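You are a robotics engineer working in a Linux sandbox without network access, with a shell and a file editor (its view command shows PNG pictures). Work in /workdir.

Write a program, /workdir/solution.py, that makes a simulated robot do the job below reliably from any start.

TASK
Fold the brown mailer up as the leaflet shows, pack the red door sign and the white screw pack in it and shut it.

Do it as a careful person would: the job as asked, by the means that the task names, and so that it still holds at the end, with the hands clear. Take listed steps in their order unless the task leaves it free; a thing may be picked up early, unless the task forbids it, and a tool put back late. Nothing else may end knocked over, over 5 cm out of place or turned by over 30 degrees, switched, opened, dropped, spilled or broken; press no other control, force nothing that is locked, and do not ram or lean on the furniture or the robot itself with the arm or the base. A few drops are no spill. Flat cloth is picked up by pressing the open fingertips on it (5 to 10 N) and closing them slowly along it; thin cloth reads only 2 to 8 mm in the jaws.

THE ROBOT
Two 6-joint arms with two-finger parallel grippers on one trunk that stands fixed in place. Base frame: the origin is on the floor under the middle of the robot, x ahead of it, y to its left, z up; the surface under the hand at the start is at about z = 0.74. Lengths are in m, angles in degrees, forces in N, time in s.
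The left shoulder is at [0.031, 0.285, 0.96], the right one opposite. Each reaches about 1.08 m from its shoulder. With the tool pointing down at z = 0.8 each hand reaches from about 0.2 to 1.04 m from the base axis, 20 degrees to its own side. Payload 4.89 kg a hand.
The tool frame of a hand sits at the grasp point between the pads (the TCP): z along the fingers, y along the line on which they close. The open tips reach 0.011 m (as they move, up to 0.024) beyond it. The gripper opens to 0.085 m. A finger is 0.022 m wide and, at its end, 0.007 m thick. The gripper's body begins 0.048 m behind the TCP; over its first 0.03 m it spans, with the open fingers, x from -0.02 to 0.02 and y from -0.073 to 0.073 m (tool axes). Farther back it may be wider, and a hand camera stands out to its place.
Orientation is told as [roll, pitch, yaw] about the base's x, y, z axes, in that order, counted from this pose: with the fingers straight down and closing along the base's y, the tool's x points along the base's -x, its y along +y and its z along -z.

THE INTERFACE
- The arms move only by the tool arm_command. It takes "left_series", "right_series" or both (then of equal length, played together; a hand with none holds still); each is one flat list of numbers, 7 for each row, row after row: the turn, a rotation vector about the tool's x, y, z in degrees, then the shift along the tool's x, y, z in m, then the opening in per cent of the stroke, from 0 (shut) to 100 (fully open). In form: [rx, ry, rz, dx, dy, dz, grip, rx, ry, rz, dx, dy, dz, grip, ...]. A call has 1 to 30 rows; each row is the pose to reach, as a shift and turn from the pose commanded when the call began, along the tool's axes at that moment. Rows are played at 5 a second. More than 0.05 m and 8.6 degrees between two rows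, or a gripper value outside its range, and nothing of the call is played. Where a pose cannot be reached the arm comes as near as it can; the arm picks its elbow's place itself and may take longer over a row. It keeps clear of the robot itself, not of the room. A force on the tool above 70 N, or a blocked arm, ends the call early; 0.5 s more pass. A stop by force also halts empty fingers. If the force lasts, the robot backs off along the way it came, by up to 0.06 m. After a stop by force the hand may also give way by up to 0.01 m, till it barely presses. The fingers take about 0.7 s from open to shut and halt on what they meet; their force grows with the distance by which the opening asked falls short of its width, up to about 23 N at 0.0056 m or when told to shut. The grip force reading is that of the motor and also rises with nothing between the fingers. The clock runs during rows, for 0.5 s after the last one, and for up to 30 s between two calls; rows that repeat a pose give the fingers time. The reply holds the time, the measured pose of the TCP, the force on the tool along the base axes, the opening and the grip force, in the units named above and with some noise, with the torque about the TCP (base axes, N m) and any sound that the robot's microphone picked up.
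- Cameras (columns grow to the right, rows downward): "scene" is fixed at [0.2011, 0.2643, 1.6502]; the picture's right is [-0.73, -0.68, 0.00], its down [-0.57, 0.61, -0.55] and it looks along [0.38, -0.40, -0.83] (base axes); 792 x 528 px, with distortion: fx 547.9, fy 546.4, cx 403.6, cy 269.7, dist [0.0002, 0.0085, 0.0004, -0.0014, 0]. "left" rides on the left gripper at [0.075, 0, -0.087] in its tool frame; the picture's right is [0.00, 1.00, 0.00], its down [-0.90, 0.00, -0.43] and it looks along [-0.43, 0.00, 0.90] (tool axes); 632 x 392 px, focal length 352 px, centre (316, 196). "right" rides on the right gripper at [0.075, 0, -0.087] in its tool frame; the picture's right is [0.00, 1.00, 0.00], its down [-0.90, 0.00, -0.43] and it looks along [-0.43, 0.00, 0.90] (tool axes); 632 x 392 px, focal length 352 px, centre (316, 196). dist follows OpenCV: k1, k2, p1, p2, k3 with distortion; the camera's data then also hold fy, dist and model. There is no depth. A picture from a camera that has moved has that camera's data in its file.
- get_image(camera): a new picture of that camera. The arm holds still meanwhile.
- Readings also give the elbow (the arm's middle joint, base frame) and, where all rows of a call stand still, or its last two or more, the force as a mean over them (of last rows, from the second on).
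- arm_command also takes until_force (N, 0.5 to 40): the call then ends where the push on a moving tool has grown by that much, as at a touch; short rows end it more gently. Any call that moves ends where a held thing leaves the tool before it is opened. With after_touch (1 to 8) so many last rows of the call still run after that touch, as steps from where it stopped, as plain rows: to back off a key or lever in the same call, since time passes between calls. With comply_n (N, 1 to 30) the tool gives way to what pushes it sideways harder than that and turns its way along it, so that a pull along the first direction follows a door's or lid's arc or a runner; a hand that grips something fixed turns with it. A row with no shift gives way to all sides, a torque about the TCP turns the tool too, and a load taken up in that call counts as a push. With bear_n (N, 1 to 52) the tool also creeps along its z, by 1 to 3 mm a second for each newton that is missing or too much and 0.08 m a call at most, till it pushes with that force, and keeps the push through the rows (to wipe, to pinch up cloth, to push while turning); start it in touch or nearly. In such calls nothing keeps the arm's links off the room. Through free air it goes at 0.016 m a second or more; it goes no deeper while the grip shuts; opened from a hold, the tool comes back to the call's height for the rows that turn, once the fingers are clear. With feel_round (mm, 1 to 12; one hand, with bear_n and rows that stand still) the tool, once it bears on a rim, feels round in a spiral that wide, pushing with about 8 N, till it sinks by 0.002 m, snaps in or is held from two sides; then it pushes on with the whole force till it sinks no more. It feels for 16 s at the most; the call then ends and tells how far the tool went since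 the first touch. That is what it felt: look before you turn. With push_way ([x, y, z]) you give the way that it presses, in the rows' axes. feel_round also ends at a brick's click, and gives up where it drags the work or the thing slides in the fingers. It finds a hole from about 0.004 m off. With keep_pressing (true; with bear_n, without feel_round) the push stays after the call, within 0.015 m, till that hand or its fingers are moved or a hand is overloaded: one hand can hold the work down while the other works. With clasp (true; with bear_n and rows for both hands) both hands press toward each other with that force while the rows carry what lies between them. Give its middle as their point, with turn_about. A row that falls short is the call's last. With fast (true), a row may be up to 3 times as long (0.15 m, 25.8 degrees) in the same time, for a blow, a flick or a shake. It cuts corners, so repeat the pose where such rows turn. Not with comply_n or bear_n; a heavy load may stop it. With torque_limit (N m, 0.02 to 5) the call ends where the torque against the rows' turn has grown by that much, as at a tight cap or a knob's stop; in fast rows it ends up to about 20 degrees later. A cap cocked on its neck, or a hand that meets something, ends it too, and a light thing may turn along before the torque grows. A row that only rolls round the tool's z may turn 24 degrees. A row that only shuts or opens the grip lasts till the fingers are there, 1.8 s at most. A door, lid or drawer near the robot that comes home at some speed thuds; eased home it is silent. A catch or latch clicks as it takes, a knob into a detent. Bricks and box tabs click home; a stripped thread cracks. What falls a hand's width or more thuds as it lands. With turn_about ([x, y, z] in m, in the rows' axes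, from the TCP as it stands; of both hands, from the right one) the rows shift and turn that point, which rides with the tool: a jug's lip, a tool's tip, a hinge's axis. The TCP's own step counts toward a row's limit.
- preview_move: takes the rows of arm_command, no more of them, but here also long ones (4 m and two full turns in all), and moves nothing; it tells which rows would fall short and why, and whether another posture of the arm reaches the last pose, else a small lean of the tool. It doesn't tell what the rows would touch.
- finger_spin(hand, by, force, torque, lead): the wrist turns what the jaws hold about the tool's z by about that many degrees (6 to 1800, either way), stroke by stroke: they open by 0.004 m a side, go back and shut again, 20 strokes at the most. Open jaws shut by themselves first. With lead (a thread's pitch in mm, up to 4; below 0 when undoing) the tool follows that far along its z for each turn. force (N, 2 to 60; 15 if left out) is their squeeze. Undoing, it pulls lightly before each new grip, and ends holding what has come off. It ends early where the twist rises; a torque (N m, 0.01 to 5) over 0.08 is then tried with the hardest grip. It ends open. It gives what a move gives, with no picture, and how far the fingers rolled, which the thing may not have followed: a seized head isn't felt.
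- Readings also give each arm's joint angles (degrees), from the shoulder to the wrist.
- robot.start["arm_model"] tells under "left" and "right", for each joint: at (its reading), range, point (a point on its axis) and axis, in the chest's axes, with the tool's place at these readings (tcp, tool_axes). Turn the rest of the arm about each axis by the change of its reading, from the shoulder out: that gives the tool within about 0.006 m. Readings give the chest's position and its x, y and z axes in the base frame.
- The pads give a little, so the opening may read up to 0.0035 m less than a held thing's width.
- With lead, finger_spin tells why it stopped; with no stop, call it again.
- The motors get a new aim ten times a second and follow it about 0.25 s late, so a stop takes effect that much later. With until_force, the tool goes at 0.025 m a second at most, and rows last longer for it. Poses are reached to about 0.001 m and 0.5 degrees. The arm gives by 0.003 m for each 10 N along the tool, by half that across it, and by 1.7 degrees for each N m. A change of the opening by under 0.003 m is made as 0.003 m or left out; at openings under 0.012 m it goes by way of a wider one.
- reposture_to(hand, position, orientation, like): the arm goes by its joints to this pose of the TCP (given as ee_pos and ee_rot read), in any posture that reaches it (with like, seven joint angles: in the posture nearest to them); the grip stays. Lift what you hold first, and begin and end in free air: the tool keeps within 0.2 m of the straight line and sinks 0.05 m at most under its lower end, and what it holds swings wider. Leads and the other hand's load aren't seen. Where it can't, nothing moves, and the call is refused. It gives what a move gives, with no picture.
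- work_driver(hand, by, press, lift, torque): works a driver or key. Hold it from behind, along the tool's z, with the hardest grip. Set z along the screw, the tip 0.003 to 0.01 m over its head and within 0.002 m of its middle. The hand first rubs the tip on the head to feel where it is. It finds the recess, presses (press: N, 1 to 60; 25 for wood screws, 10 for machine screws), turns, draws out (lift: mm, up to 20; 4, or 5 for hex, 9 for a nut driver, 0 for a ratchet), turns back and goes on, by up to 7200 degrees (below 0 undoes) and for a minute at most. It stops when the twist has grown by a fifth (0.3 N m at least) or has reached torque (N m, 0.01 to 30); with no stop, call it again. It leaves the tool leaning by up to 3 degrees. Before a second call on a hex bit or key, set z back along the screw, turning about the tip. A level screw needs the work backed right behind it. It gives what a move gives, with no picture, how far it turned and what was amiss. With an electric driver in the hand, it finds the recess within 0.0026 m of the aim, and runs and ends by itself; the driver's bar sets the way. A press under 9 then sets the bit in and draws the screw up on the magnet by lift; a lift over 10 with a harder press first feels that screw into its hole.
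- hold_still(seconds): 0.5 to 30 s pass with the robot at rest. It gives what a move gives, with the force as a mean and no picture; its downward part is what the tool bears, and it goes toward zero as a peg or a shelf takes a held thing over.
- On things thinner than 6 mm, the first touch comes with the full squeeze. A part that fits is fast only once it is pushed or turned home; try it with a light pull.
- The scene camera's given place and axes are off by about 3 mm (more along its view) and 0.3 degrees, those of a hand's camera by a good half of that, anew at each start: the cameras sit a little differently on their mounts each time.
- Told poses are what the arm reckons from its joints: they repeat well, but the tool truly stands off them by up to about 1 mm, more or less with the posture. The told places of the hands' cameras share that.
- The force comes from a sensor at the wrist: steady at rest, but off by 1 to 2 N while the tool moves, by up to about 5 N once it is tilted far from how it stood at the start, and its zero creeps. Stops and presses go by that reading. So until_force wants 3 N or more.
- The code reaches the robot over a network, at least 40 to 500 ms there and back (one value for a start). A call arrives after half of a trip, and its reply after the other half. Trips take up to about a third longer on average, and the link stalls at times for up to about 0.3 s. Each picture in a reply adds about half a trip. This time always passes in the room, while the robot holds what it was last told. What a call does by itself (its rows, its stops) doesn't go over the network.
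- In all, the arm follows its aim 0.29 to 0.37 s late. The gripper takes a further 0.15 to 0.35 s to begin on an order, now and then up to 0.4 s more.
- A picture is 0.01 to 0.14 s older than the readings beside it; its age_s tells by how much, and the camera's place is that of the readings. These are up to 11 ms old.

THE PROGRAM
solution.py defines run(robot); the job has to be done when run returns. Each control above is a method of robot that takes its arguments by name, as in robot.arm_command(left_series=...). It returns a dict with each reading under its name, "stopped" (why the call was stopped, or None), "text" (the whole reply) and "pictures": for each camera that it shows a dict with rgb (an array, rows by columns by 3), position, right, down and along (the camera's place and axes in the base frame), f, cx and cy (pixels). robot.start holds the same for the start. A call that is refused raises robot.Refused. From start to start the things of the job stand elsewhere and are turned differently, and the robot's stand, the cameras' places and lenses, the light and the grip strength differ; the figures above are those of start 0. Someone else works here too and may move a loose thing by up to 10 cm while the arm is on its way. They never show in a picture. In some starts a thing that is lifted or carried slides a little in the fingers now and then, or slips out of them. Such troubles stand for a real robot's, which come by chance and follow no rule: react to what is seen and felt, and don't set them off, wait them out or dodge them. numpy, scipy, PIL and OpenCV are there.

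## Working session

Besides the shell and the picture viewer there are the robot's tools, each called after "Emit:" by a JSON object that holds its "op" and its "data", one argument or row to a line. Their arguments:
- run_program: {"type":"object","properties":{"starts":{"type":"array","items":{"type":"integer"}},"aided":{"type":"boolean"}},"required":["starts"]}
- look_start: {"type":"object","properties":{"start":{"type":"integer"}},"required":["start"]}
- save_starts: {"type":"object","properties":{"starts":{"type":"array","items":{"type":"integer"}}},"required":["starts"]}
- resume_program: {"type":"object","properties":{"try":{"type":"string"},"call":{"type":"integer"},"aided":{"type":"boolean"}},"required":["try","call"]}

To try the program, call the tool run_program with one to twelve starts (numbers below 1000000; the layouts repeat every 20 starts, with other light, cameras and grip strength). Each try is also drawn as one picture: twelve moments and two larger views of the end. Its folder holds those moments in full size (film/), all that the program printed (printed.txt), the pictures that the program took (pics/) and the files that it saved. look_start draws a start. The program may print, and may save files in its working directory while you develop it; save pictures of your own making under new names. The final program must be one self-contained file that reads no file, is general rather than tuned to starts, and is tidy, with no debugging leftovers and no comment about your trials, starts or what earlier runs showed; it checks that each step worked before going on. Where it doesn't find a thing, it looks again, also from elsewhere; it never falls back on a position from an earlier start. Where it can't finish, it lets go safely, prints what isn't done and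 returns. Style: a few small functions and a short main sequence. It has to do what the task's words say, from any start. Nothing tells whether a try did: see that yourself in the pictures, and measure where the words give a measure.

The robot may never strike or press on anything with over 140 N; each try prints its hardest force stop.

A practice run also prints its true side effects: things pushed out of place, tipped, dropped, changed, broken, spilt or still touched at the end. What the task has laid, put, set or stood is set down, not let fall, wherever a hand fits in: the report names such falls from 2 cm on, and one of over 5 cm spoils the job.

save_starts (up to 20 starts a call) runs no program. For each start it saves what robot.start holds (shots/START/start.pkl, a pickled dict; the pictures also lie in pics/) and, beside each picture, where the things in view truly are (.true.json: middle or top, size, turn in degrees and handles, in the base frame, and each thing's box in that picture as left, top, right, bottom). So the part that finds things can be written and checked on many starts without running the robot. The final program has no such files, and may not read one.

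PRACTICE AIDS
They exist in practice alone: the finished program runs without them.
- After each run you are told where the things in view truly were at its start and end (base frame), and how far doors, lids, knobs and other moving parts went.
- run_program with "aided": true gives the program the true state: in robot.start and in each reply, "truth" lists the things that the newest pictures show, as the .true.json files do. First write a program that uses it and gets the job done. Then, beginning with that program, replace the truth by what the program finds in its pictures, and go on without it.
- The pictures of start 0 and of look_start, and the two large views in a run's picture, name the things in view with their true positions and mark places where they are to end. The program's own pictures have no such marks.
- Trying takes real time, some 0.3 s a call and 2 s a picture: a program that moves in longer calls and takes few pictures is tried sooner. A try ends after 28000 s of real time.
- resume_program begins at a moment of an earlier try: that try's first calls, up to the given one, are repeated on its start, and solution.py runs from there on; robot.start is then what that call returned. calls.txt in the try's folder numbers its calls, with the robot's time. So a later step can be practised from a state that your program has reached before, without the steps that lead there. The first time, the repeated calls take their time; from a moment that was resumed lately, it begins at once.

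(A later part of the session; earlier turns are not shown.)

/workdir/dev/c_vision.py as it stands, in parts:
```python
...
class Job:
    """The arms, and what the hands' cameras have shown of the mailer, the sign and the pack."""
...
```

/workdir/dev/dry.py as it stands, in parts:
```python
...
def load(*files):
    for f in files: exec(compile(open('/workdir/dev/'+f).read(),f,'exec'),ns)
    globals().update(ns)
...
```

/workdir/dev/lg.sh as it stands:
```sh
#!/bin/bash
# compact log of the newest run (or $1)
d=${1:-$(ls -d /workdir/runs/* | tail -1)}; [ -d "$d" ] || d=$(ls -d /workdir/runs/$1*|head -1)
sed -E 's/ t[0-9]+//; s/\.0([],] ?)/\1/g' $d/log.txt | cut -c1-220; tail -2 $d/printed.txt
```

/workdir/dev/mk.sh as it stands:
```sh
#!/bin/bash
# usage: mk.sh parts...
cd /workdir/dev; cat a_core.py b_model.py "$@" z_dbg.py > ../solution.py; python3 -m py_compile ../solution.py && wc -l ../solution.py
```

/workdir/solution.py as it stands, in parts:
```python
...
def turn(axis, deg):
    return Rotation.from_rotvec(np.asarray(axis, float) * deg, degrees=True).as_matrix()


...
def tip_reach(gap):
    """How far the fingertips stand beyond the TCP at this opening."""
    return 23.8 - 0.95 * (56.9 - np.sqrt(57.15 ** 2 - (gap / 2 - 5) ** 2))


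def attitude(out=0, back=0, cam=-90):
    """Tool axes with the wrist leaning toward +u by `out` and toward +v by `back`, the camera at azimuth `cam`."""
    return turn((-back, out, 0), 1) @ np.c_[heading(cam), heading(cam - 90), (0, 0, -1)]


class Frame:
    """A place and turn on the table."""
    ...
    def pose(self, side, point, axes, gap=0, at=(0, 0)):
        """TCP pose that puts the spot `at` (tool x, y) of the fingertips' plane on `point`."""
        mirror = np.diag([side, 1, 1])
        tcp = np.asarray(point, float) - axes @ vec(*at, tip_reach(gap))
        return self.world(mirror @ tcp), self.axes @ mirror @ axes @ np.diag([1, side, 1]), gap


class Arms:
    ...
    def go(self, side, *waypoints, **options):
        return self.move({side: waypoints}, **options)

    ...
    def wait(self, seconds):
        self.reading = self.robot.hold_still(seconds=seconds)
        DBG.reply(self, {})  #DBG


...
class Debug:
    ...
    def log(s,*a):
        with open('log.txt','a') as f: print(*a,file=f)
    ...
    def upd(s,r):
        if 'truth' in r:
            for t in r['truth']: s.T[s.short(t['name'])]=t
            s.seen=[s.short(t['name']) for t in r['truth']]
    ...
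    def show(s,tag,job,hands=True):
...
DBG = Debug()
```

```bash
cd /workdir/dev; ./lg.sh 042_start0 | sed -n '/lift the tuck/,/FAILED/p' | grep -v "kink[0-9]" | sed -n '/raise the back/,$p' | cut -c1-200
```

```text
== raise the back wall
hold L[-169,0.7,6] F[1.5,-4.9,36.6] g85.0 R[182.9,24.8,304.2] F[-0.6,0.7,0] g0.0 | d[-0,-1.2] 0.0 li=1
swept L[-168.9,1,5.9] F[-0.4,-2.8,36.8] g85.0 R[18.7,-129.3,32.6] F[-0.1,0.2,1.6] g0.0 | d[0.2,-1.7] -0.1 back=138 lbe=-4 lfe=1 lid=42 tuck=27
released L[-168.9,1,5.9] F[-0.2,-3.8,36.9] g85.0 R[18.8,142.8,192.6] F[0.1,0.8,-0.1] g0.0 | d[0.3,-1.8] -0.2 back=82 lbe=-1 lid=23 rbe=-1 tuck=23
8:look | d[-0.1,-1.3] 0.1 
   box [452.3 -87.1] -91.9 back=80 lid=1 tuck=18
== set the mailer square
slide L[-163.7,-0.5,14] F[0.1,0.8,-0.6] g85.0 R[163.2,-0.1,12.2] F[-0.6,0.4,0.7] g85.0 | d[-0.1,-1.3] 0.1 
slide L[-164.1,-0.5,5.6] F[0,-1,10.5] g85.0 R[163.1,0.2,5] F[-1,-2,15.8] g85.0 | d[-0.1,-1.3] 0.1 
slide L[-163.8,76.3,5.2] F[-0.3,-4.2,10.3] g85.0 R[163.8,87,4.2] F[0.1,-4.6,12.2] g85.0 | d[0.6,71.9] 1.5 
slide L[-163.9,77.2,35.6] F[-0.6,0.6,-1.1] g85.0 R[163.8,88,33.5] F[-0.8,0.3,-0.2] g85.0 | d[0.5,72.9] 1.5 
9:look | d[-0.3,-1.2] -0.1 lid=22
   box [526.3 -90.3] -90.2 back=81 lid=20 tuck=5
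== raise the front wall
hold L[-0.2,31,6.2] F[-3.5,-5.9,41.4] g0.0 R[182.8,28.4,304.4] F[-0.5,0.7,0] g0.0 | d[-0.2,-1.1] 0.0 back=79
edge L[-0.1,31.4,6.2] F[-2.6,-4.2,41] g0.0 R[42.1,-88.5,4.3] F[1.8,-11.2,4.7] g59.6 | d[-0.3,-0.6] 0.0 
released L[0.1,33.1,6.2] F[-2.6,-0.3,40.8] g0.0 R[41.8,-85.5,83.4] F[-0.5,0.1,0.2] g56.8 | d[-0.1,0.7] 0.2 front=22
swept L[0.2,33.1,6.2] F[-1.9,-0.1,40.6] g0.0 R[41,-34.1,22.9] F[-0.2,-15.9,13.6] g0.0 | d[-0,0.9] 0.5 front=144 lfe=-19 rfe=-19
released L[-0.1,33.8,6.2] F[-1.7,0.7,40.5] g0.0 R[41.2,-83.6,35.2] F[0.1,-0.1,-0.1] g0.0 | d[0.1,1.5] 0.5 front=87 lfe=-15 rfe=-15
10:look | d[-0.5,-1.4] -0.0 
   box [527.8 -90.5] -89.8 back=78 front=87 lid=23 tuck=7
== fold the right ears in
hold L[-169.4,-0.1,5.6] F[-2.4,-5,35.9] g85.0 R[183.5,17,303.7] F[-0.4,0,0.2] g0.0 | d[-0.4,-1.8] -0.2 
swept L[-170.6,0.6,5.5] F[-6.1,-4,35.7] g85.0 R[66.1,29,7.4] F[1.4,-1.1,2.7] g0.0 | d[-2.5,1.4] 1.0 back=80 rbe=143
released L[-170.4,0.8,5.5] F[-6.5,-3.7,36] g85.0 R[122.4,30,6.5] F[-0.7,0.3,0] g0.0 | d[-2.3,1.5] 1.0 rbe=84
swept L[-170.3,0.8,5.4] F[-3.7,-2.9,36.3] g85.0 R[65.9,-28,6.9] F[0.3,1.7,0.8] g0.0 | d[-2.3,1.6] 1.0 front=85 rfe=151
released L[-170.3,0.9,5.4] F[-4.3,-3,36] g85.0 R[122.8,-28.2,7.2] F[-1.1,1.2,1.1] g0.0 | d[-2.3,1.5] 1.0 rfe=89
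11:look | d[-0.5,-1.6] 0.1 lid=17
   box [531.  -88.5] -88.9 back=80 front=85 lid=19 rbe=87 rfe=88 tuck=11
== fold the left ears in
hold L[-182.7,19,305.2] F[0.1,0.6,-0.7] g0.0 R[168.9,1.3,5.4] F[-4.8,-7.7,42.6] g85.0 | d[-0.2,-2] 0.3 ri=1 rt=-1
swept L[-66,28.3,8.1] F[-1.7,0.3,0.7] g0.0 R[169,1.6,5.3] F[-6.7,-5.6,42.7] g85.0 | d[-0,-1.1] -0.0 back=78 lbe=149
released L[-122.8,29,7.6] F[1,1.3,-1.1] g0.0 R[169.1,1.7,5.3] F[-6.1,-5.5,42.4] g85.0 | d[0,-1] -0.0 lbe=88
swept L[-65.7,-29.4,8] F[-0.7,1.6,-0.5] g0.0 R[169.1,1.8,5.3] F[-5.2,-3.7,42] g85.0 | d[0,-1] -0.0 lfe=150
released L[-122.3,-28.8,8] F[0.9,1,-0.7] g0.0 R[169,1.7,5.3] F[-4.9,-3.6,42.1] g85.0 | d[0.2,-1] -0.0 lfe=88
12:look | d[-0.1,-1.3] 0.0 
   box [531.3 -89. ] -89.0 back=77 front=84 lbe=90 lfe=88 lid=19 tuck=14
== lock the right wall
hold L[-29,-2.8,6.6] F[-3.3,-6.3,29.5] g0.0 R[183.5,16.4,303.6] F[-0.6,0.6,0.3] g0.0 | d[-0.3,-1.3] 0.1 front=84
edge L[-29,-2.6,6.6] F[-3.2,-5.4,29.3] g0.0 R[191.1,0.4,4.2] F[8.3,0.7,1.1] g58.8 | d[-0.3,-1.3] 0.1 
released L[-29.1,-2.2,6.5] F[-3.3,-4.8,29.3] g0.0 R[174.4,0,101.8] F[-0.1,0,-0.1] g56.4 | d[-0.3,-1.1] -0.1 ri=32
roll L[-29,-1.6,6.8] F[-2.9,-4.1,28.8] g0.0 R[78.2,32.1,37] F[1.3,-1.1,2.3] g48.8 | d[-0.3,-0.5] -0.1 rbe=90 rfe=90 ri=114 ro=90 rt=10
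   ! ['stopped in row 8 (right hand): the held thing left the tool; the commanded pose is now the measured one']
press L[-28.6,-0.7,6.7] F[1.5,-2.1,30.9] g0.0 R[94.3,27.3,18.7] F[-1.6,-4.5,0] g9.2 | d[-1.1,-0.1] -0.1 back=81 ri=122 rt=57
press L[-28.6,-0.6,6.7] F[2,-0.9,29.6] g0.0 R[97.1,28.2,12.7] F[-3.4,-8.2,25.4] g15.2 | d[-1.1,-0.1] -0.1 back=82 ri=114 rt=66
   ! ['heard: click, click']
press L[-28.6,-0.6,6.7] F[2.7,0.2,28.2] g0.0 R[93.9,28.5,10.1] F[3.2,-14.3,51.6] g10.0 | d[-1,0.5] -0.1 back=84 front=87 ri=91 rt=89
13:look | d[0.5,-1.1] -0.1 ri=90 ro=90 tuck=21
   box [540.3 -84.4] -91.9 back=88 front=88 lid=17 ri=92 ro=90 rt=88 tuck=21
== lock the left wall
hold L[-181.2,4.8,303.9] F[0.3,1,-0.9] g0.0 R[28.9,-1.8,6.3] F[-2.2,3.3,31.3] g0.0 | d[4.3,8.2] 5.0 back=88 front=84
edge L[-190.6,0.1,4.8] F[-9.6,2.2,1.7] g58.8 R[29.3,-2,6.2] F[-0.5,2.3,31.4] g0.0 | d[4.5,8] 5.1 
released L[-175.8,-0.8,101] F[-0.1,0.2,-0.9] g55.5 R[30.3,-2.1,6.4] F[1.6,1.5,31.6] g0.0 | d[5.3,7.7] 4.9 li=31 lt=1
roll L[-78.7,31.2,37.8] F[-1.2,-0.3,1.3] g47.6 R[31.3,-0.5,6.2] F[4.8,3.8,29.5] g0.0 | d[9.3,10] 3.0 li=155 lo=12 lt=8 rt=89
press L[-91.5,27.1,19.4] F[7.3,-2.4,1.8] g3.2 R[30.5,-0.9,6.4] F[2,3.1,30.5] g0.0 | d[8.3,9.7] 3.2 lbe=84 lfe=82 lo=3 lt=14
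press L[-95.1,29.1,9.6] F[7.7,-8.5,17.2] g15.9 R[30.2,-0.9,6.4] F[1.4,3.7,30.2] g0.0 | d[7.8,9.7] 3.3 back=91 lbe=86 lfe=79 lt=21
press L[-91.1,29.1,9.5] F[4.6,-13.8,39.1] g3.2 R[30.1,-0.8,6.4] F[0.9,5.2,29] g0.0 | d[7.8,9.9] 3.2 lfe=83 li=154 lt=24
press L[-93.3,26.8,13.7] F[4.5,-1.2,-2.9] g3.2 R[28.8,-1.9,6.8] F[-0.9,-0.9,31.6] g0.0 | d[6.4,8.1] 3.8 TILT1 back=86 lbe=85 lt=21
press L[-97.4,29,13] F[1.8,-4.1,26.7] g15.6 R[29,-1.2,6.4] F[-2.5,6.1,29.9] g0.0 | d[6.4,8.1] 3.8 back=89 front=85 lt=20
press L[-91.5,30,9.5] F[3.8,-11.5,36.9] g3.2 R[29,-1.2,6.5] F[-2.4,4.4,29.1] g0.0 | d[6.4,8.1] 3.8 back=91 front=84 lbe=87 lfe=84 lt=25
press L[-93.7,27.7,14.7] F[4,1.3,-1.1] g3.2 R[28.1,-2,6.4] F[-2.7,-0.6,31] g0.0 | d[5.4,7.1] 4.5 back=86 lbe=86 lt=19 ri=91
press L[-97.8,28.6,13.2] F[0.3,-7.4,25.7] g15.9 R[28.1,-1.8,6.3] F[-3.2,2.7,29.1] g0.0 | d[5.4,7.1] 4.5 back=89 lt=18 rt=88
press L[-93,29.4,9.4] F[0.9,-11,39.1] g3.2 R[28.2,-1.5,6.4] F[-2.9,2.8,29.5] g0.0 | d[5.6,7.1] 4.3 back=91 lbe=87 lfe=85 lt=24
press L[-94.4,28,13.2] F[3,1.4,-4] g3.2 R[27.8,-2.2,6.7] F[-3.1,-2.4,32] g0.0 | d[5.1,6] 4.8 back=87 lbe=86 lt=21
press L[-98.2,28.7,12.2] F[0.4,-5.3,25.1] g16.8 R[27.9,-1.9,6.3] F[-3.5,1.6,29.6] g0.0 | d[4.8,5.9] 4.8 back=90 front=85 lbe=87 lt=19
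press L[-93.9,29,11.5] F[-1.9,-11.7,45.9] g3.2 R[28,-1.8,6.3] F[-4,2.9,28.1] g0.0 | d[5.1,5.8] 4.8 lfe=86 lt=22
FAILED the tabs did not click into their slots
```

```bash
cd /workdir/dev; ./lg.sh 042_start8 | sed -n '/lock the right/,/FAILED/p' | cut -c1-200; ./lg.sh 041_start14 | sed -n '/roll the left/,/look/p' | cut -c1-200;  diff <(sed -n '/^def kink/,/^def sweep/p;/^def roll_side/,/^def on_lid/p' ../runs/041_start7/solution.py) <(sed -n '/^def kink/,/^def sweep/p;/^def roll_side/,/^def on_lid/p' ../solution.py) | cut -c1-170
```

```text
== lock the right wall
hold L[-29.2,-2.2,6.7] F[-3.8,-6.8,30.9] g0.0 R[182.7,17.2,305.2] F[0.1,-0.1,-0.1] g0.0 | d[-1.3,-0.6] 0.0 
edge L[-29.1,-1.8,6.7] F[-4.1,-5.4,30.5] g0.0 R[190.7,-0.7,3.8] F[10.3,-0.9,1.8] g58.0 | d[-1.2,0] -0.1 
kink3 L[-29.2,-1.7,6.7] F[-4.2,-5.5,30.7] g0.0 R[190.4,-0.7,6.8] F[11.1,-0.5,-0.3] g58.0 | d[-1.4,0] -0.0 rt=1
kink9 L[-29.2,-1.7,6.7] F[-4.3,-5.3,30.3] g0.0 R[190.1,-1,11.5] F[10,-0.1,0.1] g58.0 | d[-1.4,0] -0.0 ri=4 rt=4
kink16 L[-29.3,-1.6,6.7] F[-4.3,-5.3,30.3] g0.0 R[188.2,-0.8,19] F[10.6,-1.1,1.3] g58.0 | d[-1.4,0] -0.0 ri=8 rt=7
kink26 L[-29.3,-1.6,6.7] F[-4.5,-5.3,30.5] g0.0 R[185.3,-0.6,28.2] F[10.1,-0.2,2.3] g58.0 | d[-1.4,0.2] -0.1 ri=12 rt=12
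kink41 L[-29.3,-1.6,6.8] F[-4.5,-5.1,30.2] g0.0 R[177.6,-0.7,40.5] F[11.5,-0.4,6] g58.4 | d[-1.4,0.2] -0.1 ri=24 rt=14
kink58 L[-29.6,-1.6,6.7] F[-4.2,-4.9,30.1] g0.0 R[164.7,-0.5,52.1] F[8.4,-2.2,8.5] g58.0 | d[-1.4,0.2] -0.1 ri=48 rt=9
kink75 L[-29.6,-1.6,6.7] F[-3.8,-4.6,30] g0.0 R[149.9,-0.4,58.9] F[5.7,-2.3,11] g57.6 | d[-1.6,0.2] -0.2 ri=70 rt=4
released L[-29.6,-1.5,6.7] F[-4,-5,30.2] g0.0 R[175,-0.9,103.1] F[0,-0.3,-0.3] g56.4 | d[-1.3,0.2] -0.1 ri=33
roll L[-29.5,-1.3,6.7] F[-3.2,-4.4,29.9] g0.0 R[77.6,30.2,39.7] F[0.1,-0.8,1.2] g50.4 | d[-1.4,0.2] -0.2 rbe=90 rfe=90 ri=110 ro=90 rt=10
   ! ['stopped in row 4 (left hand): the force on the tool passed its limit at 70 N (the readings are from after the stop); the commanded pose is now the mea']
FAILED a move was stopped: stopped in row 4 (left hand): the force on the tool passed its limit at 70 N (the readings are from after the stop); the commanded pose is now the measured one
== lock the right wall
hold L[-29.8,-2,4.4] F[-6.2,-2.1,23.1] g0.0 R[76,85.1,304.9] F[-0.4,-0.2,0.1] g6.0 | d[32.8,2.9] 60.5 TILT83 lbe=79 lfe=90 lo=-6 lw=7 rbe=82 rfe=87 ri=154 ro=-3 rt=26
   ! ['stopped in row 5 (right hand): the force on the tool passed its limit at 78 N (the readings are from after the stop); the commanded pose is now the me']
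FAILED a move was stopped: stopped in row 5 (right hand): the force on the tool passed its limit at 78 N (the readings are from after the stop); the commanded pose is now the measured one
== lock the right wall
   ! ['stopped in row 16 (left hand): the force on the tool passed its limit at 91 N (the readings are from after the stop); the commanded pose is now the me']
FAILED a move was stopped: stopped in row 16 (left hand): the force on the tool passed its limit at 91 N (the readings are from after the stop); the commanded pose is now the measured one
lock the right wall: a move was stopped: stopped in row 16 (left hand): the force on the tool passed its limit at 91 N (the readings are from after the stop); the commanded pose is now the measured on
Not done: could not lock the right wall.
== roll the left wall over
hold L[-183.9,8.4,306.4] F[-0.1,-0.1,1.2] g0.0 R[29.2,-1.8,6.5] F[1.4,-5.7,28.4] g0.0 | d[1.9,4.2] 2.3 front=88
edge L[-190.3,-0.5,4.1] F[-10.7,-1,1.9] g57.6 R[29,-1.4,6.5] F[1.2,-4.3,28.1] g0.0 | d[1.8,4.5] 2.4 back=88
kink12 L[-188.6,-0.3,15.3] F[-11.3,1.1,1.9] g57.6 R[29.1,-1.3,6.5] F[1.6,-4.1,28.1] g0.0 | d[1.8,4.5] 2.4 li=6 lt=6
kink30 L[-182.7,-0.2,31.9] F[-11.3,0.5,3.9] g57.6 R[29.2,-1.2,6.5] F[1.6,-4.2,28.3] g0.0 | d[1.9,4.5] 2.4 li=15 lt=14
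kink51 L[-169.9,0.5,48.4] F[-9,0.8,7.2] g57.6 R[29.5,-1,6.5] F[1.6,-3.5,28.1] g0.0 | d[1.9,4.5] 2.4 li=38 lt=12
kink75 L[-149.5,1.2,59.4] F[-5.2,1.9,9.5] g56.8 R[29.5,-1,6.5] F[1.7,-3.6,28.1] g0.0 | d[1.8,4.5] 2.4 li=67 lt=7
released L[-175,-0.8,104.3] F[0.2,0.2,0.4] g55.9 R[29.5,-0.9,6.5] F[1.5,-3.6,27.8] g0.0 | d[1.8,4.5] 2.4 li=32
roll L[-78.1,30.8,39.3] F[0.5,1.5,0.9] g47.6 R[29.4,-0.7,6.5] F[0.7,-2.8,27] g0.0 | d[1.8,5.2] 2.3 lbe=90 lfe=90 li=112 lo=90 lt=10
shut L[-94.1,26.7,19.9] F[4,0.4,1.4] g9.5 R[29.2,-0.4,6.5] F[0.2,-2.9,28.2] g0.0 | d[1.4,5.3] 2.0 li=122 lt=57
   ! ['heard: click, click']
loose L[-96.4,27.8,11.4] F[9,-6.2,19] g14.5 R[28.8,-0.4,6.5] F[-1.8,-1.1,26.5] g0.0 | d[1.2,5.3] 2.0 li=98 lt=81
12:look | d[2,7] 2.9 li=101 lt=78
1c1
< def kink(job, side, crease, az, radius, facing, top):
---
> def kink(job, side, crease, az, radius, facing, top, push):
13c13
<     out = 4 - push_until(job, side, inward, 10, 14, 2)
---
>     out, angle = 4 - push_until(job, side, inward, push, 14, 2), 0
15,18c15,17
<     for t in np.linspace(0, 1, 21)[1:].reshape(4, 5):
<         arms.go(side, *[at(out - 1.4 * min(a / 8, 1), a, floor) for a in top * t ** 1.3])
<         DBG.show("kink%d" % (top * t[-1] ** 1.3), job)  #DBG
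<         if t[0] < 0.1 and (free - arms.force(side)) @ inward < 2.5:
---
>     for goal in top * vec(0.05, 0.12, 0.22, 0.35, 0.55, 0.78, 1):
>         felt = (free - arms.force(side)) @ (inward * cos(angle) - vec(0, 0, sin(angle)))
>         if felt < 3:
19a19,22
>         out -= np.clip((push + 2 - felt) / 5, -0.5, 1)
>         arms.go(side, *[at(out, a, floor) for a in np.linspace(angle, goal, 4)[1:]])
>         angle = goal
>         DBG.show("kink%d" % angle, job)  #DBG
37,38c40,42
<     with held_down(job, -side, (40, -2, CARD), attitude(22, -2, 0), 0, 30, (40, -40, 100)):
<         kink(job, side, (161, 0), 0, 59, 0, 75)
---
>     with held_down(job, -side, (40, -2, CARD), attitude(22, -5, 0), 0, 34, (20, -55, 72)):
>         if job.folds.get(HAND[side] + " outer", 0) < 20:
>             kink(job, side, (161, 0), 0, 59, 0, 75, 9.5)
45,51c49,54
<         arms.heard = ""
<         for _ in range(4):
<             arms.go(side, *[palm(66, 0, 0)] * 4)
<             DBG.show('shut', job)  #DBG
<             arms.go(side, *[palm(64, 0, 14, 99.5)] * 3, *[palm(50, 0, 14, 99.5)] * 4, step=3)
<             DBG.show('loose', job)  #DBG
<             if "click" in arms.heard:
---
>         loose = [palm(66, 0, 0)] * 4, [palm(64, 0, 14, 99.5)] * 3 + [palm(50, 0, 14, 99.5)] * 4
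>         firm = [palm(50, 0, 0)] * 4 + [palm(40, 0, 0)] * 8
>         for press in [*loose, firm] * 4:
>             arms.go(side, *press, step=3)
>             DBG.show('press', job)  #DBG
>             if arms.heard.count("click") >= 2:
53,54d55
<             arms.go(side, *[palm(50, 0, 0)] * 4, *[palm(39, 0, 0)] * 8, step=3)
<             DBG.show('hard', job)  #DBG
```

```bash
cd /workdir/dev; ./lg.sh 042_start5 | sed -n '/lock the right/,/look/p' | grep -v kink | cut -c1-200; ./lg.sh 041_start7 | sed -n '/roll the right/,/look/p' | grep -v kink | cut -c1-200; grep -n -B3 -A6 "70 N" ../runs/042_start8/calls.txt | cut -c1-260 | head -30; ./lg.sh 042_start8 | grep -A1 look | tail -12; ls ../runs/042_start8/film
```

```text
== lock the right wall
hold L[-29.5,-2.3,6.3] F[-2.5,-6.3,29.9] g0.0 R[183.9,15,305.9] F[0,0,-0.3] g0.0 | d[0.9,0] -0.1 
edge L[-29.4,-2,6.3] F[-2.4,-5.6,29.7] g0.0 R[192.7,-0.7,5.1] F[9.8,-0.2,1.8] g57.6 | d[1,0.2] -0.3 
released L[-29.5,-1.5,6.6] F[-2.8,-4.7,29.7] g0.0 R[175.9,-1.4,105] F[0.1,-0.3,-0.6] g56.0 | d[0.8,0.2] -0.3 ri=33
roll L[-29.4,-1.3,6.6] F[-2.1,-3.8,29.1] g0.0 R[79,30.7,40.8] F[3,-1.4,2.9] g48.4 | d[0.8,0.5] -0.5 rbe=91 rfe=92 ri=111 ro=91 rt=10
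press L[-28.6,-1.1,6.6] F[0.2,-2.2,28.3] g0.0 R[96.9,26.8,21.5] F[6.5,-3.6,4] g10.0 | d[2.5,1.2] -0.2 back=80 rbe=90 rfe=90 ri=123 rt=55
press L[-28.6,-1.1,6.6] F[1.5,-1.3,27.3] g0.0 R[97.6,27.5,13.7] F[-6.8,-7.5,26.2] g14.4 | d[2.5,1.2] -0.2 back=82 ri=116 rt=61
press L[-28.8,-0.9,6.6] F[1.1,0.4,25.9] g0.0 R[97.1,28.4,11.1] F[6.4,-16.3,62.2] g9.2 | d[2.3,1.2] -0.1 back=83 ri=102 rt=78
   ! ['heard: click, click']
press L[-28.9,-1.3,7.4] F[-1,-5,31.1] g0.0 R[97,27,13.9] F[2.7,2.4,-11.8] g9.2 | d[2.2,1.2] -0.2 TILT1 back=87 front=87 lo=1 lid=19 ri=97 ro=90 rt=83
   ! ['stopped in row 3 (left hand): the force on the tool passed its limit at 70 N (the readings are from after the stop); the commanded pose is now the mea']
FAILED a move was stopped: stopped in row 3 (left hand): the force on the tool passed its limit at 70 N (the readings are from after the stop); the commanded pose is now the measured one
11:look | d[2.3,-0.3] 0.2 lid=17 rt=82 tuck=24
== roll the right wall over
hold L[-30.1,-1.9,6.5] F[-3.4,-7.6,25.8] g0.0 R[183.9,20.1,305.6] F[0.3,1.2,0.2] g0.0 | d[-0.2,0] 0.0 
edge L[-30.1,-1.6,6.5] F[-3.6,-6.8,25.6] g0.0 R[191.4,-0.2,5] F[9.8,1.6,2.2] g58.0 | d[-0.2,0.7] -0.2 
released L[-30.2,-1.4,6.5] F[-3.6,-6,25.4] g0.0 R[176.1,-0.3,105.4] F[0.4,1.1,-0.2] g56.4 | d[-0.4,0.7] -0.2 ri=32
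roll L[-30.1,-0.9,6.5] F[-2.5,-3.7,24.3] g0.0 R[78.4,31.4,38.6] F[3.8,-0.4,4.2] g47.2 | d[-0.2,0.8] -0.1 rbe=90 rfe=90 ri=115 ro=90 rt=9
shut L[-27.9,-0.4,6.7] F[3.4,-2.5,24] g0.0 R[92.9,27.1,22.4] F[-4.9,-1.8,7.2] g20.0 | d[3.1,1.9] -0.3 back=78 rbe=90 ri=121 rt=45
loose L[-27.9,-0.4,6.7] F[4.1,-1.1,23.5] g0.0 R[94.4,28.7,16.1] F[-9.8,-7.4,31.5] g17.5 | d[3,1.9] -0.4 back=81 ri=115 ro=90 rt=56
hard L[-28.5,-0.5,6.7] F[1,-1.5,24.9] g0.0 R[97.7,29.8,13.3] F[12.1,-10,54.3] g9.6 | d[2.8,1.9] 0.1 back=82 ri=113 rt=67
shut L[-29.5,-0.9,6.9] F[-2.4,-6.6,27.2] g0.0 R[96.7,28.6,14.1] F[4.4,5.1,-2] g9.2 | d[1.6,1.2] -0.3 ri=112 rt=68
loose L[-29.6,-0.8,6.7] F[-1.5,-3,24.2] g0.0 R[98.1,28.4,12.9] F[-1.4,-8.1,26.5] g14.4 | d[1.4,1.8] -0.3 ri=110 rt=69
   ! ['heard: click, click']
hard L[-29.9,-0.6,6.7] F[-2.8,-1.9,24.9] g0.0 R[96.1,29.8,11.2] F[11.1,-12.2,55.8] g9.2 | d[1,2] 0.1 back=84 front=85 ri=97 ro=90 rt=83
shut L[-29.9,-0.7,7.7] F[-2.9,-5.2,28.3] g0.0 R[96.2,28.9,14.8] F[3.7,3.2,-9.3] g9.2 | d[1.1,1.1] -0.3 TILT1 back=87 front=87 lo=2 ri=92 ro=90 rt=88
   ! ['stopped in row 3 (left hand): the force on the tool passed its limit at 70 N (the readings are from after the stop); the commanded pose is now the mea']
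FAILED a move was stopped: stopped in row 3 (left hand): the force on the tool passed its limit at 70 N (the readings are from after the stop); the commanded pose is now the measured one
13:look | d[-0.6,3.4] -2.0 lid=7 rt=87
roll the right wall over: a move was stopped: stopped in row 3 (left hand): the force on the tool passed its limit at 70 N (the readings are from after the stop); the commanded pose is now the measure
--
9:look | d[-1.4,-0.8] -0.1 lid=16
   box [530.8 -84.4] -90.3 back=73 front=83 lbe=87 lfe=89 lid=15 tuck=39
--
10:look | d[-12.4,57.2] -15.5 TILT57 back=75 lt=1 rbe=87 rfe=88 ri=119 ro=83 rt=-9
   box [ 444.3 -226.5] -68.5 back=77 front=81 lid=15 ri=-0 ro=33 rt=-0 tuck=39
--
11:look | d[-67.5,-73.5] -42.0 TILT75 back=72 front=71 lbe=82 li=-38 lo=2 lt=-9 lw=11 lid=18 rbe=92 rfe=93 ri=92 ro=52 rt=11 tuck=24
   box [ 569.4 -225.6] -42.6 back=80 front=82 lid=13 ri=-0 ro=90 rt=11 tuck=39
--
12:look | d[19.1,-3.2] -0.9 TILT103 back=84 front=86 lfe=90 lid=16
   box [ 504.  -333.7] -49.1 back=80 front=80 lid=7 ri=92 ro=90 rt=88 tuck=39
00_0s.png
01_32s.png
02_50s.png
03_74s.png
04_97s.png
05_117s.png
06_147s.png
07_174s.png
08_224s.png
09_292s.png
10_344s.png
11_410s.png
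```

```bash
cd /workdir/runs/042_start8; grep -n "" calls.txt | sed -n '128,150p' | cut -c1-160; grep -E "^roll|^hold|look" log.txt | tail -8 | cut -c1-40; cd /workdir/dev; cat > tmp_a.py <<'E'
import cv2,numpy as np,pickle
r='/workdir/runs/042_start8/'
a=[cv2.imread(r+'film/'+n) for n in('09_292s.png','10_344s.png')]
L=pickle.load(open(r+'look_10.pkl','rb')); b=np.hstack([p[1]['rgb'][:,:,::-1] for p in L['pics']])
a=np.hstack(a); a=cv2.resize(a,(b.shape[1],a.shape[0]*b.shape[1]//a.shape[1]))
cv2.imwrite('/tmp/o.png',np.vstack([a,b]))
E
python3 tmp_a.py
```

```text
128:128 314.5 s arm_command
129:129 315.5 s arm_command
130:130 316.5 s arm_command
131:131 317.6 s arm_command
132:132 318.6 s arm_command
133:133 319.6 s arm_command
134:134 320.7 s arm_command
135:135 321.7 s arm_command
136:136 322.7 s arm_command
137:137 324.2 s arm_command
138:138 325.6 s arm_command
139:139 327.0 s arm_command
140:140 328.4 s arm_command
141:141 329.9 s arm_command
142:142 331.3 s arm_command
143:143 332.8 s arm_command
144:144 335.3 s arm_command
145:145 337.4 s arm_command
146:146 344.0 s arm_command
147:147 347.1 s arm_command
148:148 350.2 s arm_command
149:149 351.6 s arm_command
150:150 353.5 s arm_command
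hold t259 L[-185.1,20.2,305.5] F[-0.6,1.
9:look t302 | d[-1.4,-0.8] -0.1 lid=16
hold t310 L[-29.2,-2.2,6.7] F[-3.8,-6.8,
roll t347 L[-29.5,-1.3,6.7] F[-3.2,-4.4,
10:look t360 | d[-12.4,57.2] -15.5 TILT5
hold t369 L[-29.8,-2.0,4.4] F[-6.2,-2.1,
11:look t397 | d[-67.5,-73.5] -42.0 TILT
12:look t410 | d[19.1,-3.2] -0.9 TILT103
```

View /tmp/o.png

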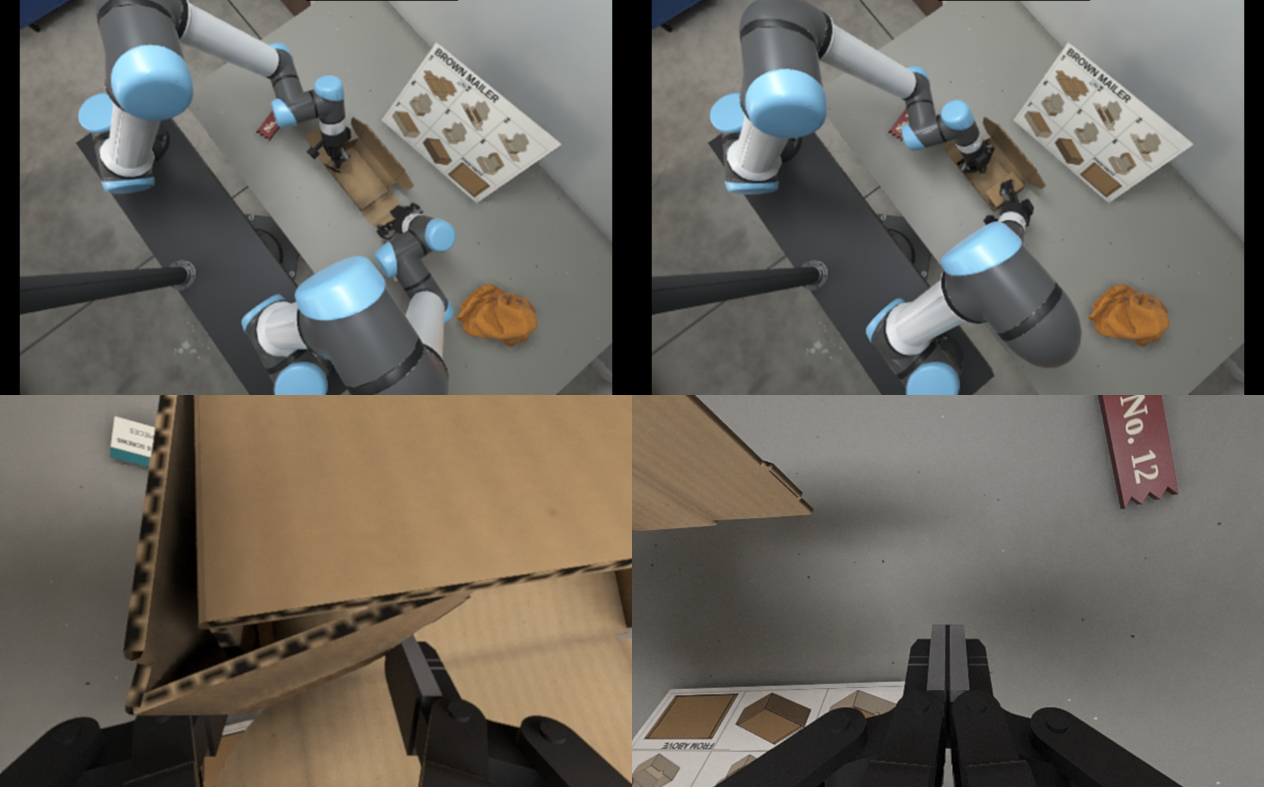

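```bash
cd /workdir/dev; cp ../solution.py /tmp/sol_042.py; cat > r4.py <<'E'


def run(robot):
    job = Job(robot); DBG.upd(robot.start); job.box = box = Frame(530.8, -84.4, 740, -90.3); arms = job.arms; side = 1
    def tip(u, h, lean, gap, tilt=7):
        return box.pose(side, (u, tilt - 15, h), turn((0, 1, 0), lean) @ attitude(0, -tilt), gap, (11, gap / 2))
    def palm(h, lean, gap, u=95):
        axes = turn((0, 1, 0), lean) @ attitude(0, -38)
        return box.pose(side, (u, -30 + 0.2 * max(64 - h, 0), h) + axes[:, 2] * (49 + tip_reach(gap)), axes, gap, (17, 0))
    DBG.log(robot.start['text'])
    DBG.show('start', job)
    meant = tip(53, 40, 19, 49, 38); arms.aim[1] = meant
    try:
        arms.go(side, palm(72, 19, 49, 93.5), palm(69, 11, 32, 93.5), palm(67, 4, 17, 94), step=3)
    except Failed as e:
        DBG.log('FAILED', e)
    DBG.log(arms.reading['text'])
    DBG.show('end', job)
    arms.wait(1); DBG.show('end', job)
E
./mk.sh c_vision.py d_steps.py r4.py
```

```text
827 ../solution.py
```

Emit:
{"op": "resume_program", "data": {
  "try": "042_start8",
  "call": 147,
  "aided": true
}}

```text
start 8: the program ran to its end; ended at 351 s after 2 calls; force stops 0; side effects: mailer is still touched; mailer right side is still touched; mailer right inner is still touched; picture: runs/043_start8/film.png
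truly, at the start (base frame, m): brown mailer middle [0.446, -0.136, 0.741], turned -68.0 degrees; red door sign middle [0.429, 0.245, 0.748], turned 18.0 degrees; brown mailer inside top [0.449, -0.134, 0.743], turned -68.0 degrees; white screw pack middle [0.438, -0.395, 0.748], turned -105.0 degrees; brown mailer left lid wing middle [0.569, 0.031, 0.741], turned to 0.0 degrees (shut 90.0, open 0.0); brown mailer left back ear middle [0.481, 0.009, 0.741], turned to 0.0 degrees (shut 90.0, open 0.0); brown mailer lid middle [0.608, -0.07, 0.741], turned to -0.0 degrees (shut 90.0, open 0.0); brown mailer right inner wall middle [0.518, -0.315, 0.741], turned to 0.0 degrees (shut 90.0, open 0.0); brown mailer left wall top middle [0.385, 0.013, 0.741], turned to 0.0 degrees (shut 90.0, open 0.0); brown mailer left inner wall middle [0.373, 0.043, 0.741], turned to 0.0 degrees (shut 90.0, open 0.0); brown mailer tuck flap middle [0.686, -0.039, 0.741], turned to -0.0 degrees (shut 90.0, open 0.0); brown mailer left outer wall middle [0.398, -0.017, 0.741], turned to -0.0 degrees (shut 90.0, open 0.0); brown mailer back wall middle [0.528, -0.102, 0.741], turned to -0.0 degrees (shut 90.0, open 0.0); brown mailer right wall top middle [0.506, -0.285, 0.741], turned to 0.0 degrees (shut 90.0, open 0.0); brown mailer right outer wall middle [0.494, -0.254, 0.741], turned to -0.0 degrees (shut 90.0, open 0.0); brown mailer right front ear middle [0.41, -0.281, 0.741], turned to -0.0 degrees (shut 90.0, open 0.0)
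truly, at the end (base frame, m): brown mailer middle [0.531, -0.086, 0.741], turned -91.0 degrees; red door sign middle [0.429, 0.245, 0.748], turned 18.0 degrees; brown mailer inside top [0.535, -0.086, 0.743], turned -91.0 degrees; white screw pack middle [0.438, -0.395, 0.748], turned -105.0 degrees; brown mailer right inner wall middle [0.53, -0.163, 0.784], turned to 113.8 degrees (shut 90.0, open 0.0); brown mailer right wall top middle [0.53, -0.183, 0.804], turned to 27.1 degrees (shut 90.0, open 0.0); brown mailer right outer wall middle [0.53, -0.185, 0.771], turned to 89.7 degrees (shut 90.0, open 0.0); brown mailer right back ear middle [0.572, -0.182, 0.776], turned to 89.4 degrees (shut 90.0, open 0.0); brown mailer right front ear middle [0.493, -0.181, 0.773], turned to 89.5 degrees (shut 90.0, open 0.0); brown mailer left front ear middle [0.496, 0.009, 0.773], turned to 90.4 degrees (shut 90.0, open 0.0); brown mailer front wall middle [0.468, -0.085, 0.77], turned to 82.1 degrees (shut 90.0, open 0.0); brown mailer left back ear middle [0.575, 0.012, 0.776], turned to 82.3 degrees (shut 90.0, open 0.0); brown mailer back wall middle [0.599, -0.087, 0.77], turned to 73.8 degrees (shut 90.0, open 0.0); brown mailer left outer wall middle [0.533, 0.042, 0.742], turned to 0.5 degrees (shut 90.0, open 0.0); brown mailer right lid wing middle [0.605, -0.196, 0.857], turned to 0.1 degrees (shut 90.0, open 0.0); brown mailer lid middle [0.607, -0.087, 0.856], turned to 16.3 degrees (shut 90.0, open 0.0)
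truly, parts that move: brown mailer left lid wing turns from 90 (shut) to 0 (open) degrees: 0 at the start, 0 to 9.9 on the way, 9.9 at the end; brown mailer left back ear turns from 90 (shut) to 0 (open) degrees: 0 at the start, -5.2 to 140.3 on the way, 82.3 at the end; brown mailer lid turns from 90 (shut) to 0 (open) degrees: -0 at the start, -0 to 40.5 on the way, 16.3 at the end; brown mailer right inner wall turns from 90 (shut) to 0 (open) degrees: 0 at the start, 0 to 115.5 on the way, 113.8 at the end; brown mailer left wall top turns from 90 (shut) to 0 (open) degrees: 0 at the start, -1.3 to 0 on the way, -0.9 at the end; brown mailer left inner wall turns from 90 (shut) to 0 (open) degrees: 0 at the start, 0 to 1.4 on the way, 1 at the end; brown mailer tuck flap turns from 90 (shut) to 0 (open) degrees: -0 at the start, -0 to 52.8 on the way, 24.2 at the end; brown mailer left outer wall turns from 90 (shut) to 0 (open) degrees: -0 at the start, -0 to 0.5 on the way, 0.5 at the end
```

```bash
cd /workdir/dev; ./lg.sh
```

```text
clock: 347.1
left_ee_pos: [0.5277, -0.0459, 0.7686]
left_ee_rot: [5.8, -22.2, -91.4]
left_force: [-4.4, 3.2, 29.9]
left_torque: [0.11, 0.14, -0.03]
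left_width: 0.0
left_gripper_force: 27.7
left_joint angles: [26.7, 37.8, 0, 109.9, 163, 72.7, -61.2]
left_elbow: [0.2891, 0.297, 1.2959]
right_ee_pos: [0.5479, -0.1677, 0.795]
right_ee_rot: [23.9, -35.7, -14.5]
right_force: [-0.8, -0.1, 1.2]
right_torque: [0.01, -0.1, 0.01]
right_width: 0.0504
right_gripper_force: 0.8
right_joint angles: [9, 37.1, 0, 138.1, 216.3, 80.9, 19.2]
right_elbow: [0.312, -0.3732, 1.2991]
right joints allow a turn about the tool's z of: [150, -190]
chest position: [-0.0006, -0.0001, 0.96]
chest axes: [[1, 0, 0.0006], [0, 1, -0.0001], [-0.0006, 0.0001, 1]]
start L[-29.5,-1.1,6.7] F[-3.2,-4.4,29.9] g0.0 R[77.8,30.2,39.8] F[0.1,-0.8,1.2] g50.4 | d[-1.4,0.2] -0.1 back=72 front=82 lbe=82 lfe=90 lid=16 rbe=90 rfe=90 ri=110 ro=90 rt=10
clock: 349.5
left_ee_pos: [0.5277, -0.0479, 0.7686]
left_ee_rot: [6.1, -22.7, -91.6]
left_force: [-0.7, -3.4, 28]
left_torque: [-0.08, 0.18, -0.1]
left_width: 0.0
left_gripper_force: 28.1
left_joint angles: [26.7, 38, 0, 109.8, 163.4, 72.4, -61.2]
left_elbow: [0.2899, 0.2961, 1.2949]
right_ee_pos: [0.5433, -0.1682, 0.7882]
right_ee_rot: [8.1, -38.6, -4.9]
right_force: [1.1, 23.1, 19.3]
right_torque: [1.01, -0.17, 0.02]
right_width: 0.0408
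right_gripper_force: 37.8
right_joint angles: [15.3, 36.7, 0, 136, 211.8, 94.6, 15.7]
right_elbow: [0.303, -0.346, 1.3012]
right joints allow a turn about the tool's z of: [160, -190]
chest position: [-0.0008, 0.0003, 0.96]
chest axes: [[1, 0, 0.0009], [0, 1, -0.0006], [-0.0009, 0.0006, 1]]
end L[-27.3,-1,6.7] F[3.4,-0.7,28] g0.0 R[81.7,26.8,31.2] F[-23.1,1,19.3] g40.8 | d[1.2,0.4] -0.5 back=73 rbe=90 ri=116 rt=22
end L[-26.5,-0.8,6.9] F[5,-0.1,28] g0.0 R[83.1,26.7,30.3] F[-21.5,1.4,18.3] g38.8 | d[1.8,0.4] -0.6 back=74 ri=114 rt=27
```

```bash
cd /workdir/dev; python3 - <<'E'
import pickle
e=pickle.load(open('/workdir/runs/042_start8/look_09.pkl','rb'))['est']; print(e)
s=open('r4.py').read().replace('Frame(530.8, -84.4, 740, -90.3)','Frame(%r, %r, 740, %r)'%(float(e[0]),float(e[1]),float(e[3]))).replace("    DBG.log(robot.start['text'])\n","")
open('r4.py','w').write(s)
E
./mk.sh c_vision.py d_steps.py r4.py
```

```text
(np.float64(530.8422142931063), np.float64(-84.35891487774775), np.float64(740.0), np.float64(-90.27508997205912))
826 ../solution.py
```

Emit:
{"op": "resume_program", "data": {
  "try": "042_start8",
  "call": 147,
  "aided": true
}}

```text
start 8: the program ran to its end; ended at 352 s after 2 calls; force stops 0; side effects: mailer is still touched; mailer right side is still touched; mailer right inner is still touched; picture: runs/044_start8/film.png
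truly, at the start (base frame, m): brown mailer middle [0.446, -0.136, 0.741], turned -68.0 degrees; red door sign middle [0.429, 0.245, 0.748], turned 18.0 degrees; brown mailer inside top [0.449, -0.134, 0.743], turned -68.0 degrees; white screw pack middle [0.438, -0.395, 0.748], turned -105.0 degrees; brown mailer left lid wing middle [0.569, 0.031, 0.741], turned to 0.0 degrees (shut 90.0, open 0.0); brown mailer left back ear middle [0.481, 0.009, 0.741], turned to 0.0 degrees (shut 90.0, open 0.0); brown mailer lid middle [0.608, -0.07, 0.741], turned to -0.0 degrees (shut 90.0, open 0.0); brown mailer right inner wall middle [0.518, -0.315, 0.741], turned to 0.0 degrees (shut 90.0, open 0.0); brown mailer left wall top middle [0.385, 0.013, 0.741], turned to 0.0 degrees (shut 90.0, open 0.0); brown mailer left inner wall middle [0.373, 0.043, 0.741], turned to 0.0 degrees (shut 90.0, open 0.0); brown mailer tuck flap middle [0.686, -0.039, 0.741], turned to -0.0 degrees (shut 90.0, open 0.0); brown mailer left outer wall middle [0.398, -0.017, 0.741], turned to -0.0 degrees (shut 90.0, open 0.0); brown mailer back wall middle [0.528, -0.102, 0.741], turned to -0.0 degrees (shut 90.0, open 0.0); brown mailer right wall top middle [0.506, -0.285, 0.741], turned to 0.0 degrees (shut 90.0, open 0.0); brown mailer right outer wall middle [0.494, -0.254, 0.741], turned to -0.0 degrees (shut 90.0, open 0.0); brown mailer right front ear middle [0.41, -0.281, 0.741], turned to -0.0 degrees (shut 90.0, open 0.0)
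truly, at the end (base frame, m): brown mailer middle [0.532, -0.087, 0.741], turned -91.0 degrees; red door sign middle [0.429, 0.245, 0.748], turned 18.0 degrees; brown mailer inside top [0.536, -0.087, 0.743], turned -91.0 degrees; white screw pack middle [0.438, -0.395, 0.748], turned -105.0 degrees; brown mailer right inner wall middle [0.53, -0.163, 0.784], turned to 113.4 degrees (shut 90.0, open 0.0); brown mailer right wall top middle [0.53, -0.184, 0.804], turned to 26.6 degrees (shut 90.0, open 0.0); brown mailer right outer wall middle [0.53, -0.185, 0.771], turned to 89.6 degrees (shut 90.0, open 0.0); brown mailer right front ear middle [0.493, -0.181, 0.773], turned to 89.5 degrees (shut 90.0, open 0.0); brown mailer left front ear middle [0.496, 0.009, 0.773], turned to 90.4 degrees (shut 90.0, open 0.0); brown mailer front wall middle [0.469, -0.086, 0.77], turned to 82.1 degrees (shut 90.0, open 0.0); brown mailer left back ear middle [0.575, 0.011, 0.776], turned to 82.3 degrees (shut 90.0, open 0.0); brown mailer back wall middle [0.599, -0.088, 0.77], turned to 73.9 degrees (shut 90.0, open 0.0); brown mailer left outer wall middle [0.534, 0.041, 0.742], turned to 0.3 degrees (shut 90.0, open 0.0); brown mailer right lid wing middle [0.605, -0.196, 0.857], turned to 0.1 degrees (shut 90.0, open 0.0); brown mailer lid middle [0.607, -0.088, 0.856], turned to 16.2 degrees (shut 90.0, open 0.0); brown mailer left wall top middle [0.534, 0.074, 0.742], turned to -1.0 degrees (shut 90.0, open 0.0)
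truly, parts that move: brown mailer left lid wing turns from 90 (shut) to 0 (open) degrees: 0 at the start, 0 to 9.9 on the way, 9.9 at the end; brown mailer left back ear turns from 90 (shut) to 0 (open) degrees: 0 at the start, 0 to 82.4 on the way, 82.3 at the end; brown mailer lid turns from 90 (shut) to 0 (open) degrees: -0 at the start, -0 to 16.2 on the way, 16.2 at the end; brown mailer right inner wall turns from 90 (shut) to 0 (open) degrees: 0 at the start, 0 to 113.4 on the way, 113.4 at the end; brown mailer left wall top turns from 90 (shut) to 0 (open) degrees: 0 at the start, -1 to 0 on the way, -1 at the end; brown mailer left inner wall turns from 90 (shut) to 0 (open) degrees: 0 at the start, 0 to 0 on the way, 0 at the end; brown mailer tuck flap turns from 90 (shut) to 0 (open) degrees: -0 at the start, -0 to -0 on the way, -0 at the end; brown mailer left outer wall turns from 90 (shut) to 0 (open) degrees: -0 at the start, -0 to 0.3 on the way, 0.3 at the end
```

```bash
cd /workdir/dev; ./lg.sh
```

```text
start L[-29.4,-1.1,6.7] F[-3.2,-4.4,29.9] g0.0 R[77.9,30.1,39.8] F[0.1,-0.8,1.2] g50.4 | d[-1.3,0.1] -0.1 back=72 front=82 lbe=82 lfe=90 lw=10 lid=16 rfe=90 ri=110 ro=90 rt=10
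clock: 350.2
left_ee_pos: [0.5278, -0.048, 0.7686]
left_ee_rot: [6.1, -22.7, -91.6]
left_force: [-0.5, -3.9, 27.7]
left_torque: [-0.12, 0.18, -0.11]
left_width: 0.0
left_gripper_force: 28.1
left_joint angles: [26.7, 38, 0, 109.8, 163.5, 72.3, -61.2]
left_elbow: [0.2909, 0.2961, 1.2949]
right_ee_pos: [0.5432, -0.1685, 0.7888]
right_ee_rot: [7, -38.9, -4.3]
right_force: [0.8, 24.5, 20.9]
right_torque: [0.4, -0.15, 0.03]
right_width: 0.0412
right_gripper_force: 31.3
right_joint angles: [15.8, 36.7, 0, 135.9, 211.7, 95.7, 15.6]
right_elbow: [0.302, -0.344, 1.3012]
right joints allow a turn about the tool's z of: [160, -190]
chest position: [-0.0008, 0.0003, 0.96]
chest axes: [[1, 0, 0.0009], [0, 1, -0.0006], [-0.0009, 0.0006, 1]]
end L[-27.1,-0.9,6.7] F[3.9,-0.5,27.7] g0.0 R[82.4,26.6,31.8] F[-24.5,0.7,20.9] g41.2 | d[1.9,0.9] -0.6 back=73 ri=113 rt=24
end L[-26.9,-0.9,6.8] F[4.1,-0.7,27.7] g0.0 R[83.4,26.8,30.7] F[-21,0.4,17.7] g39.6 | d[2.2,1] -0.5 back=74 rt=26
```

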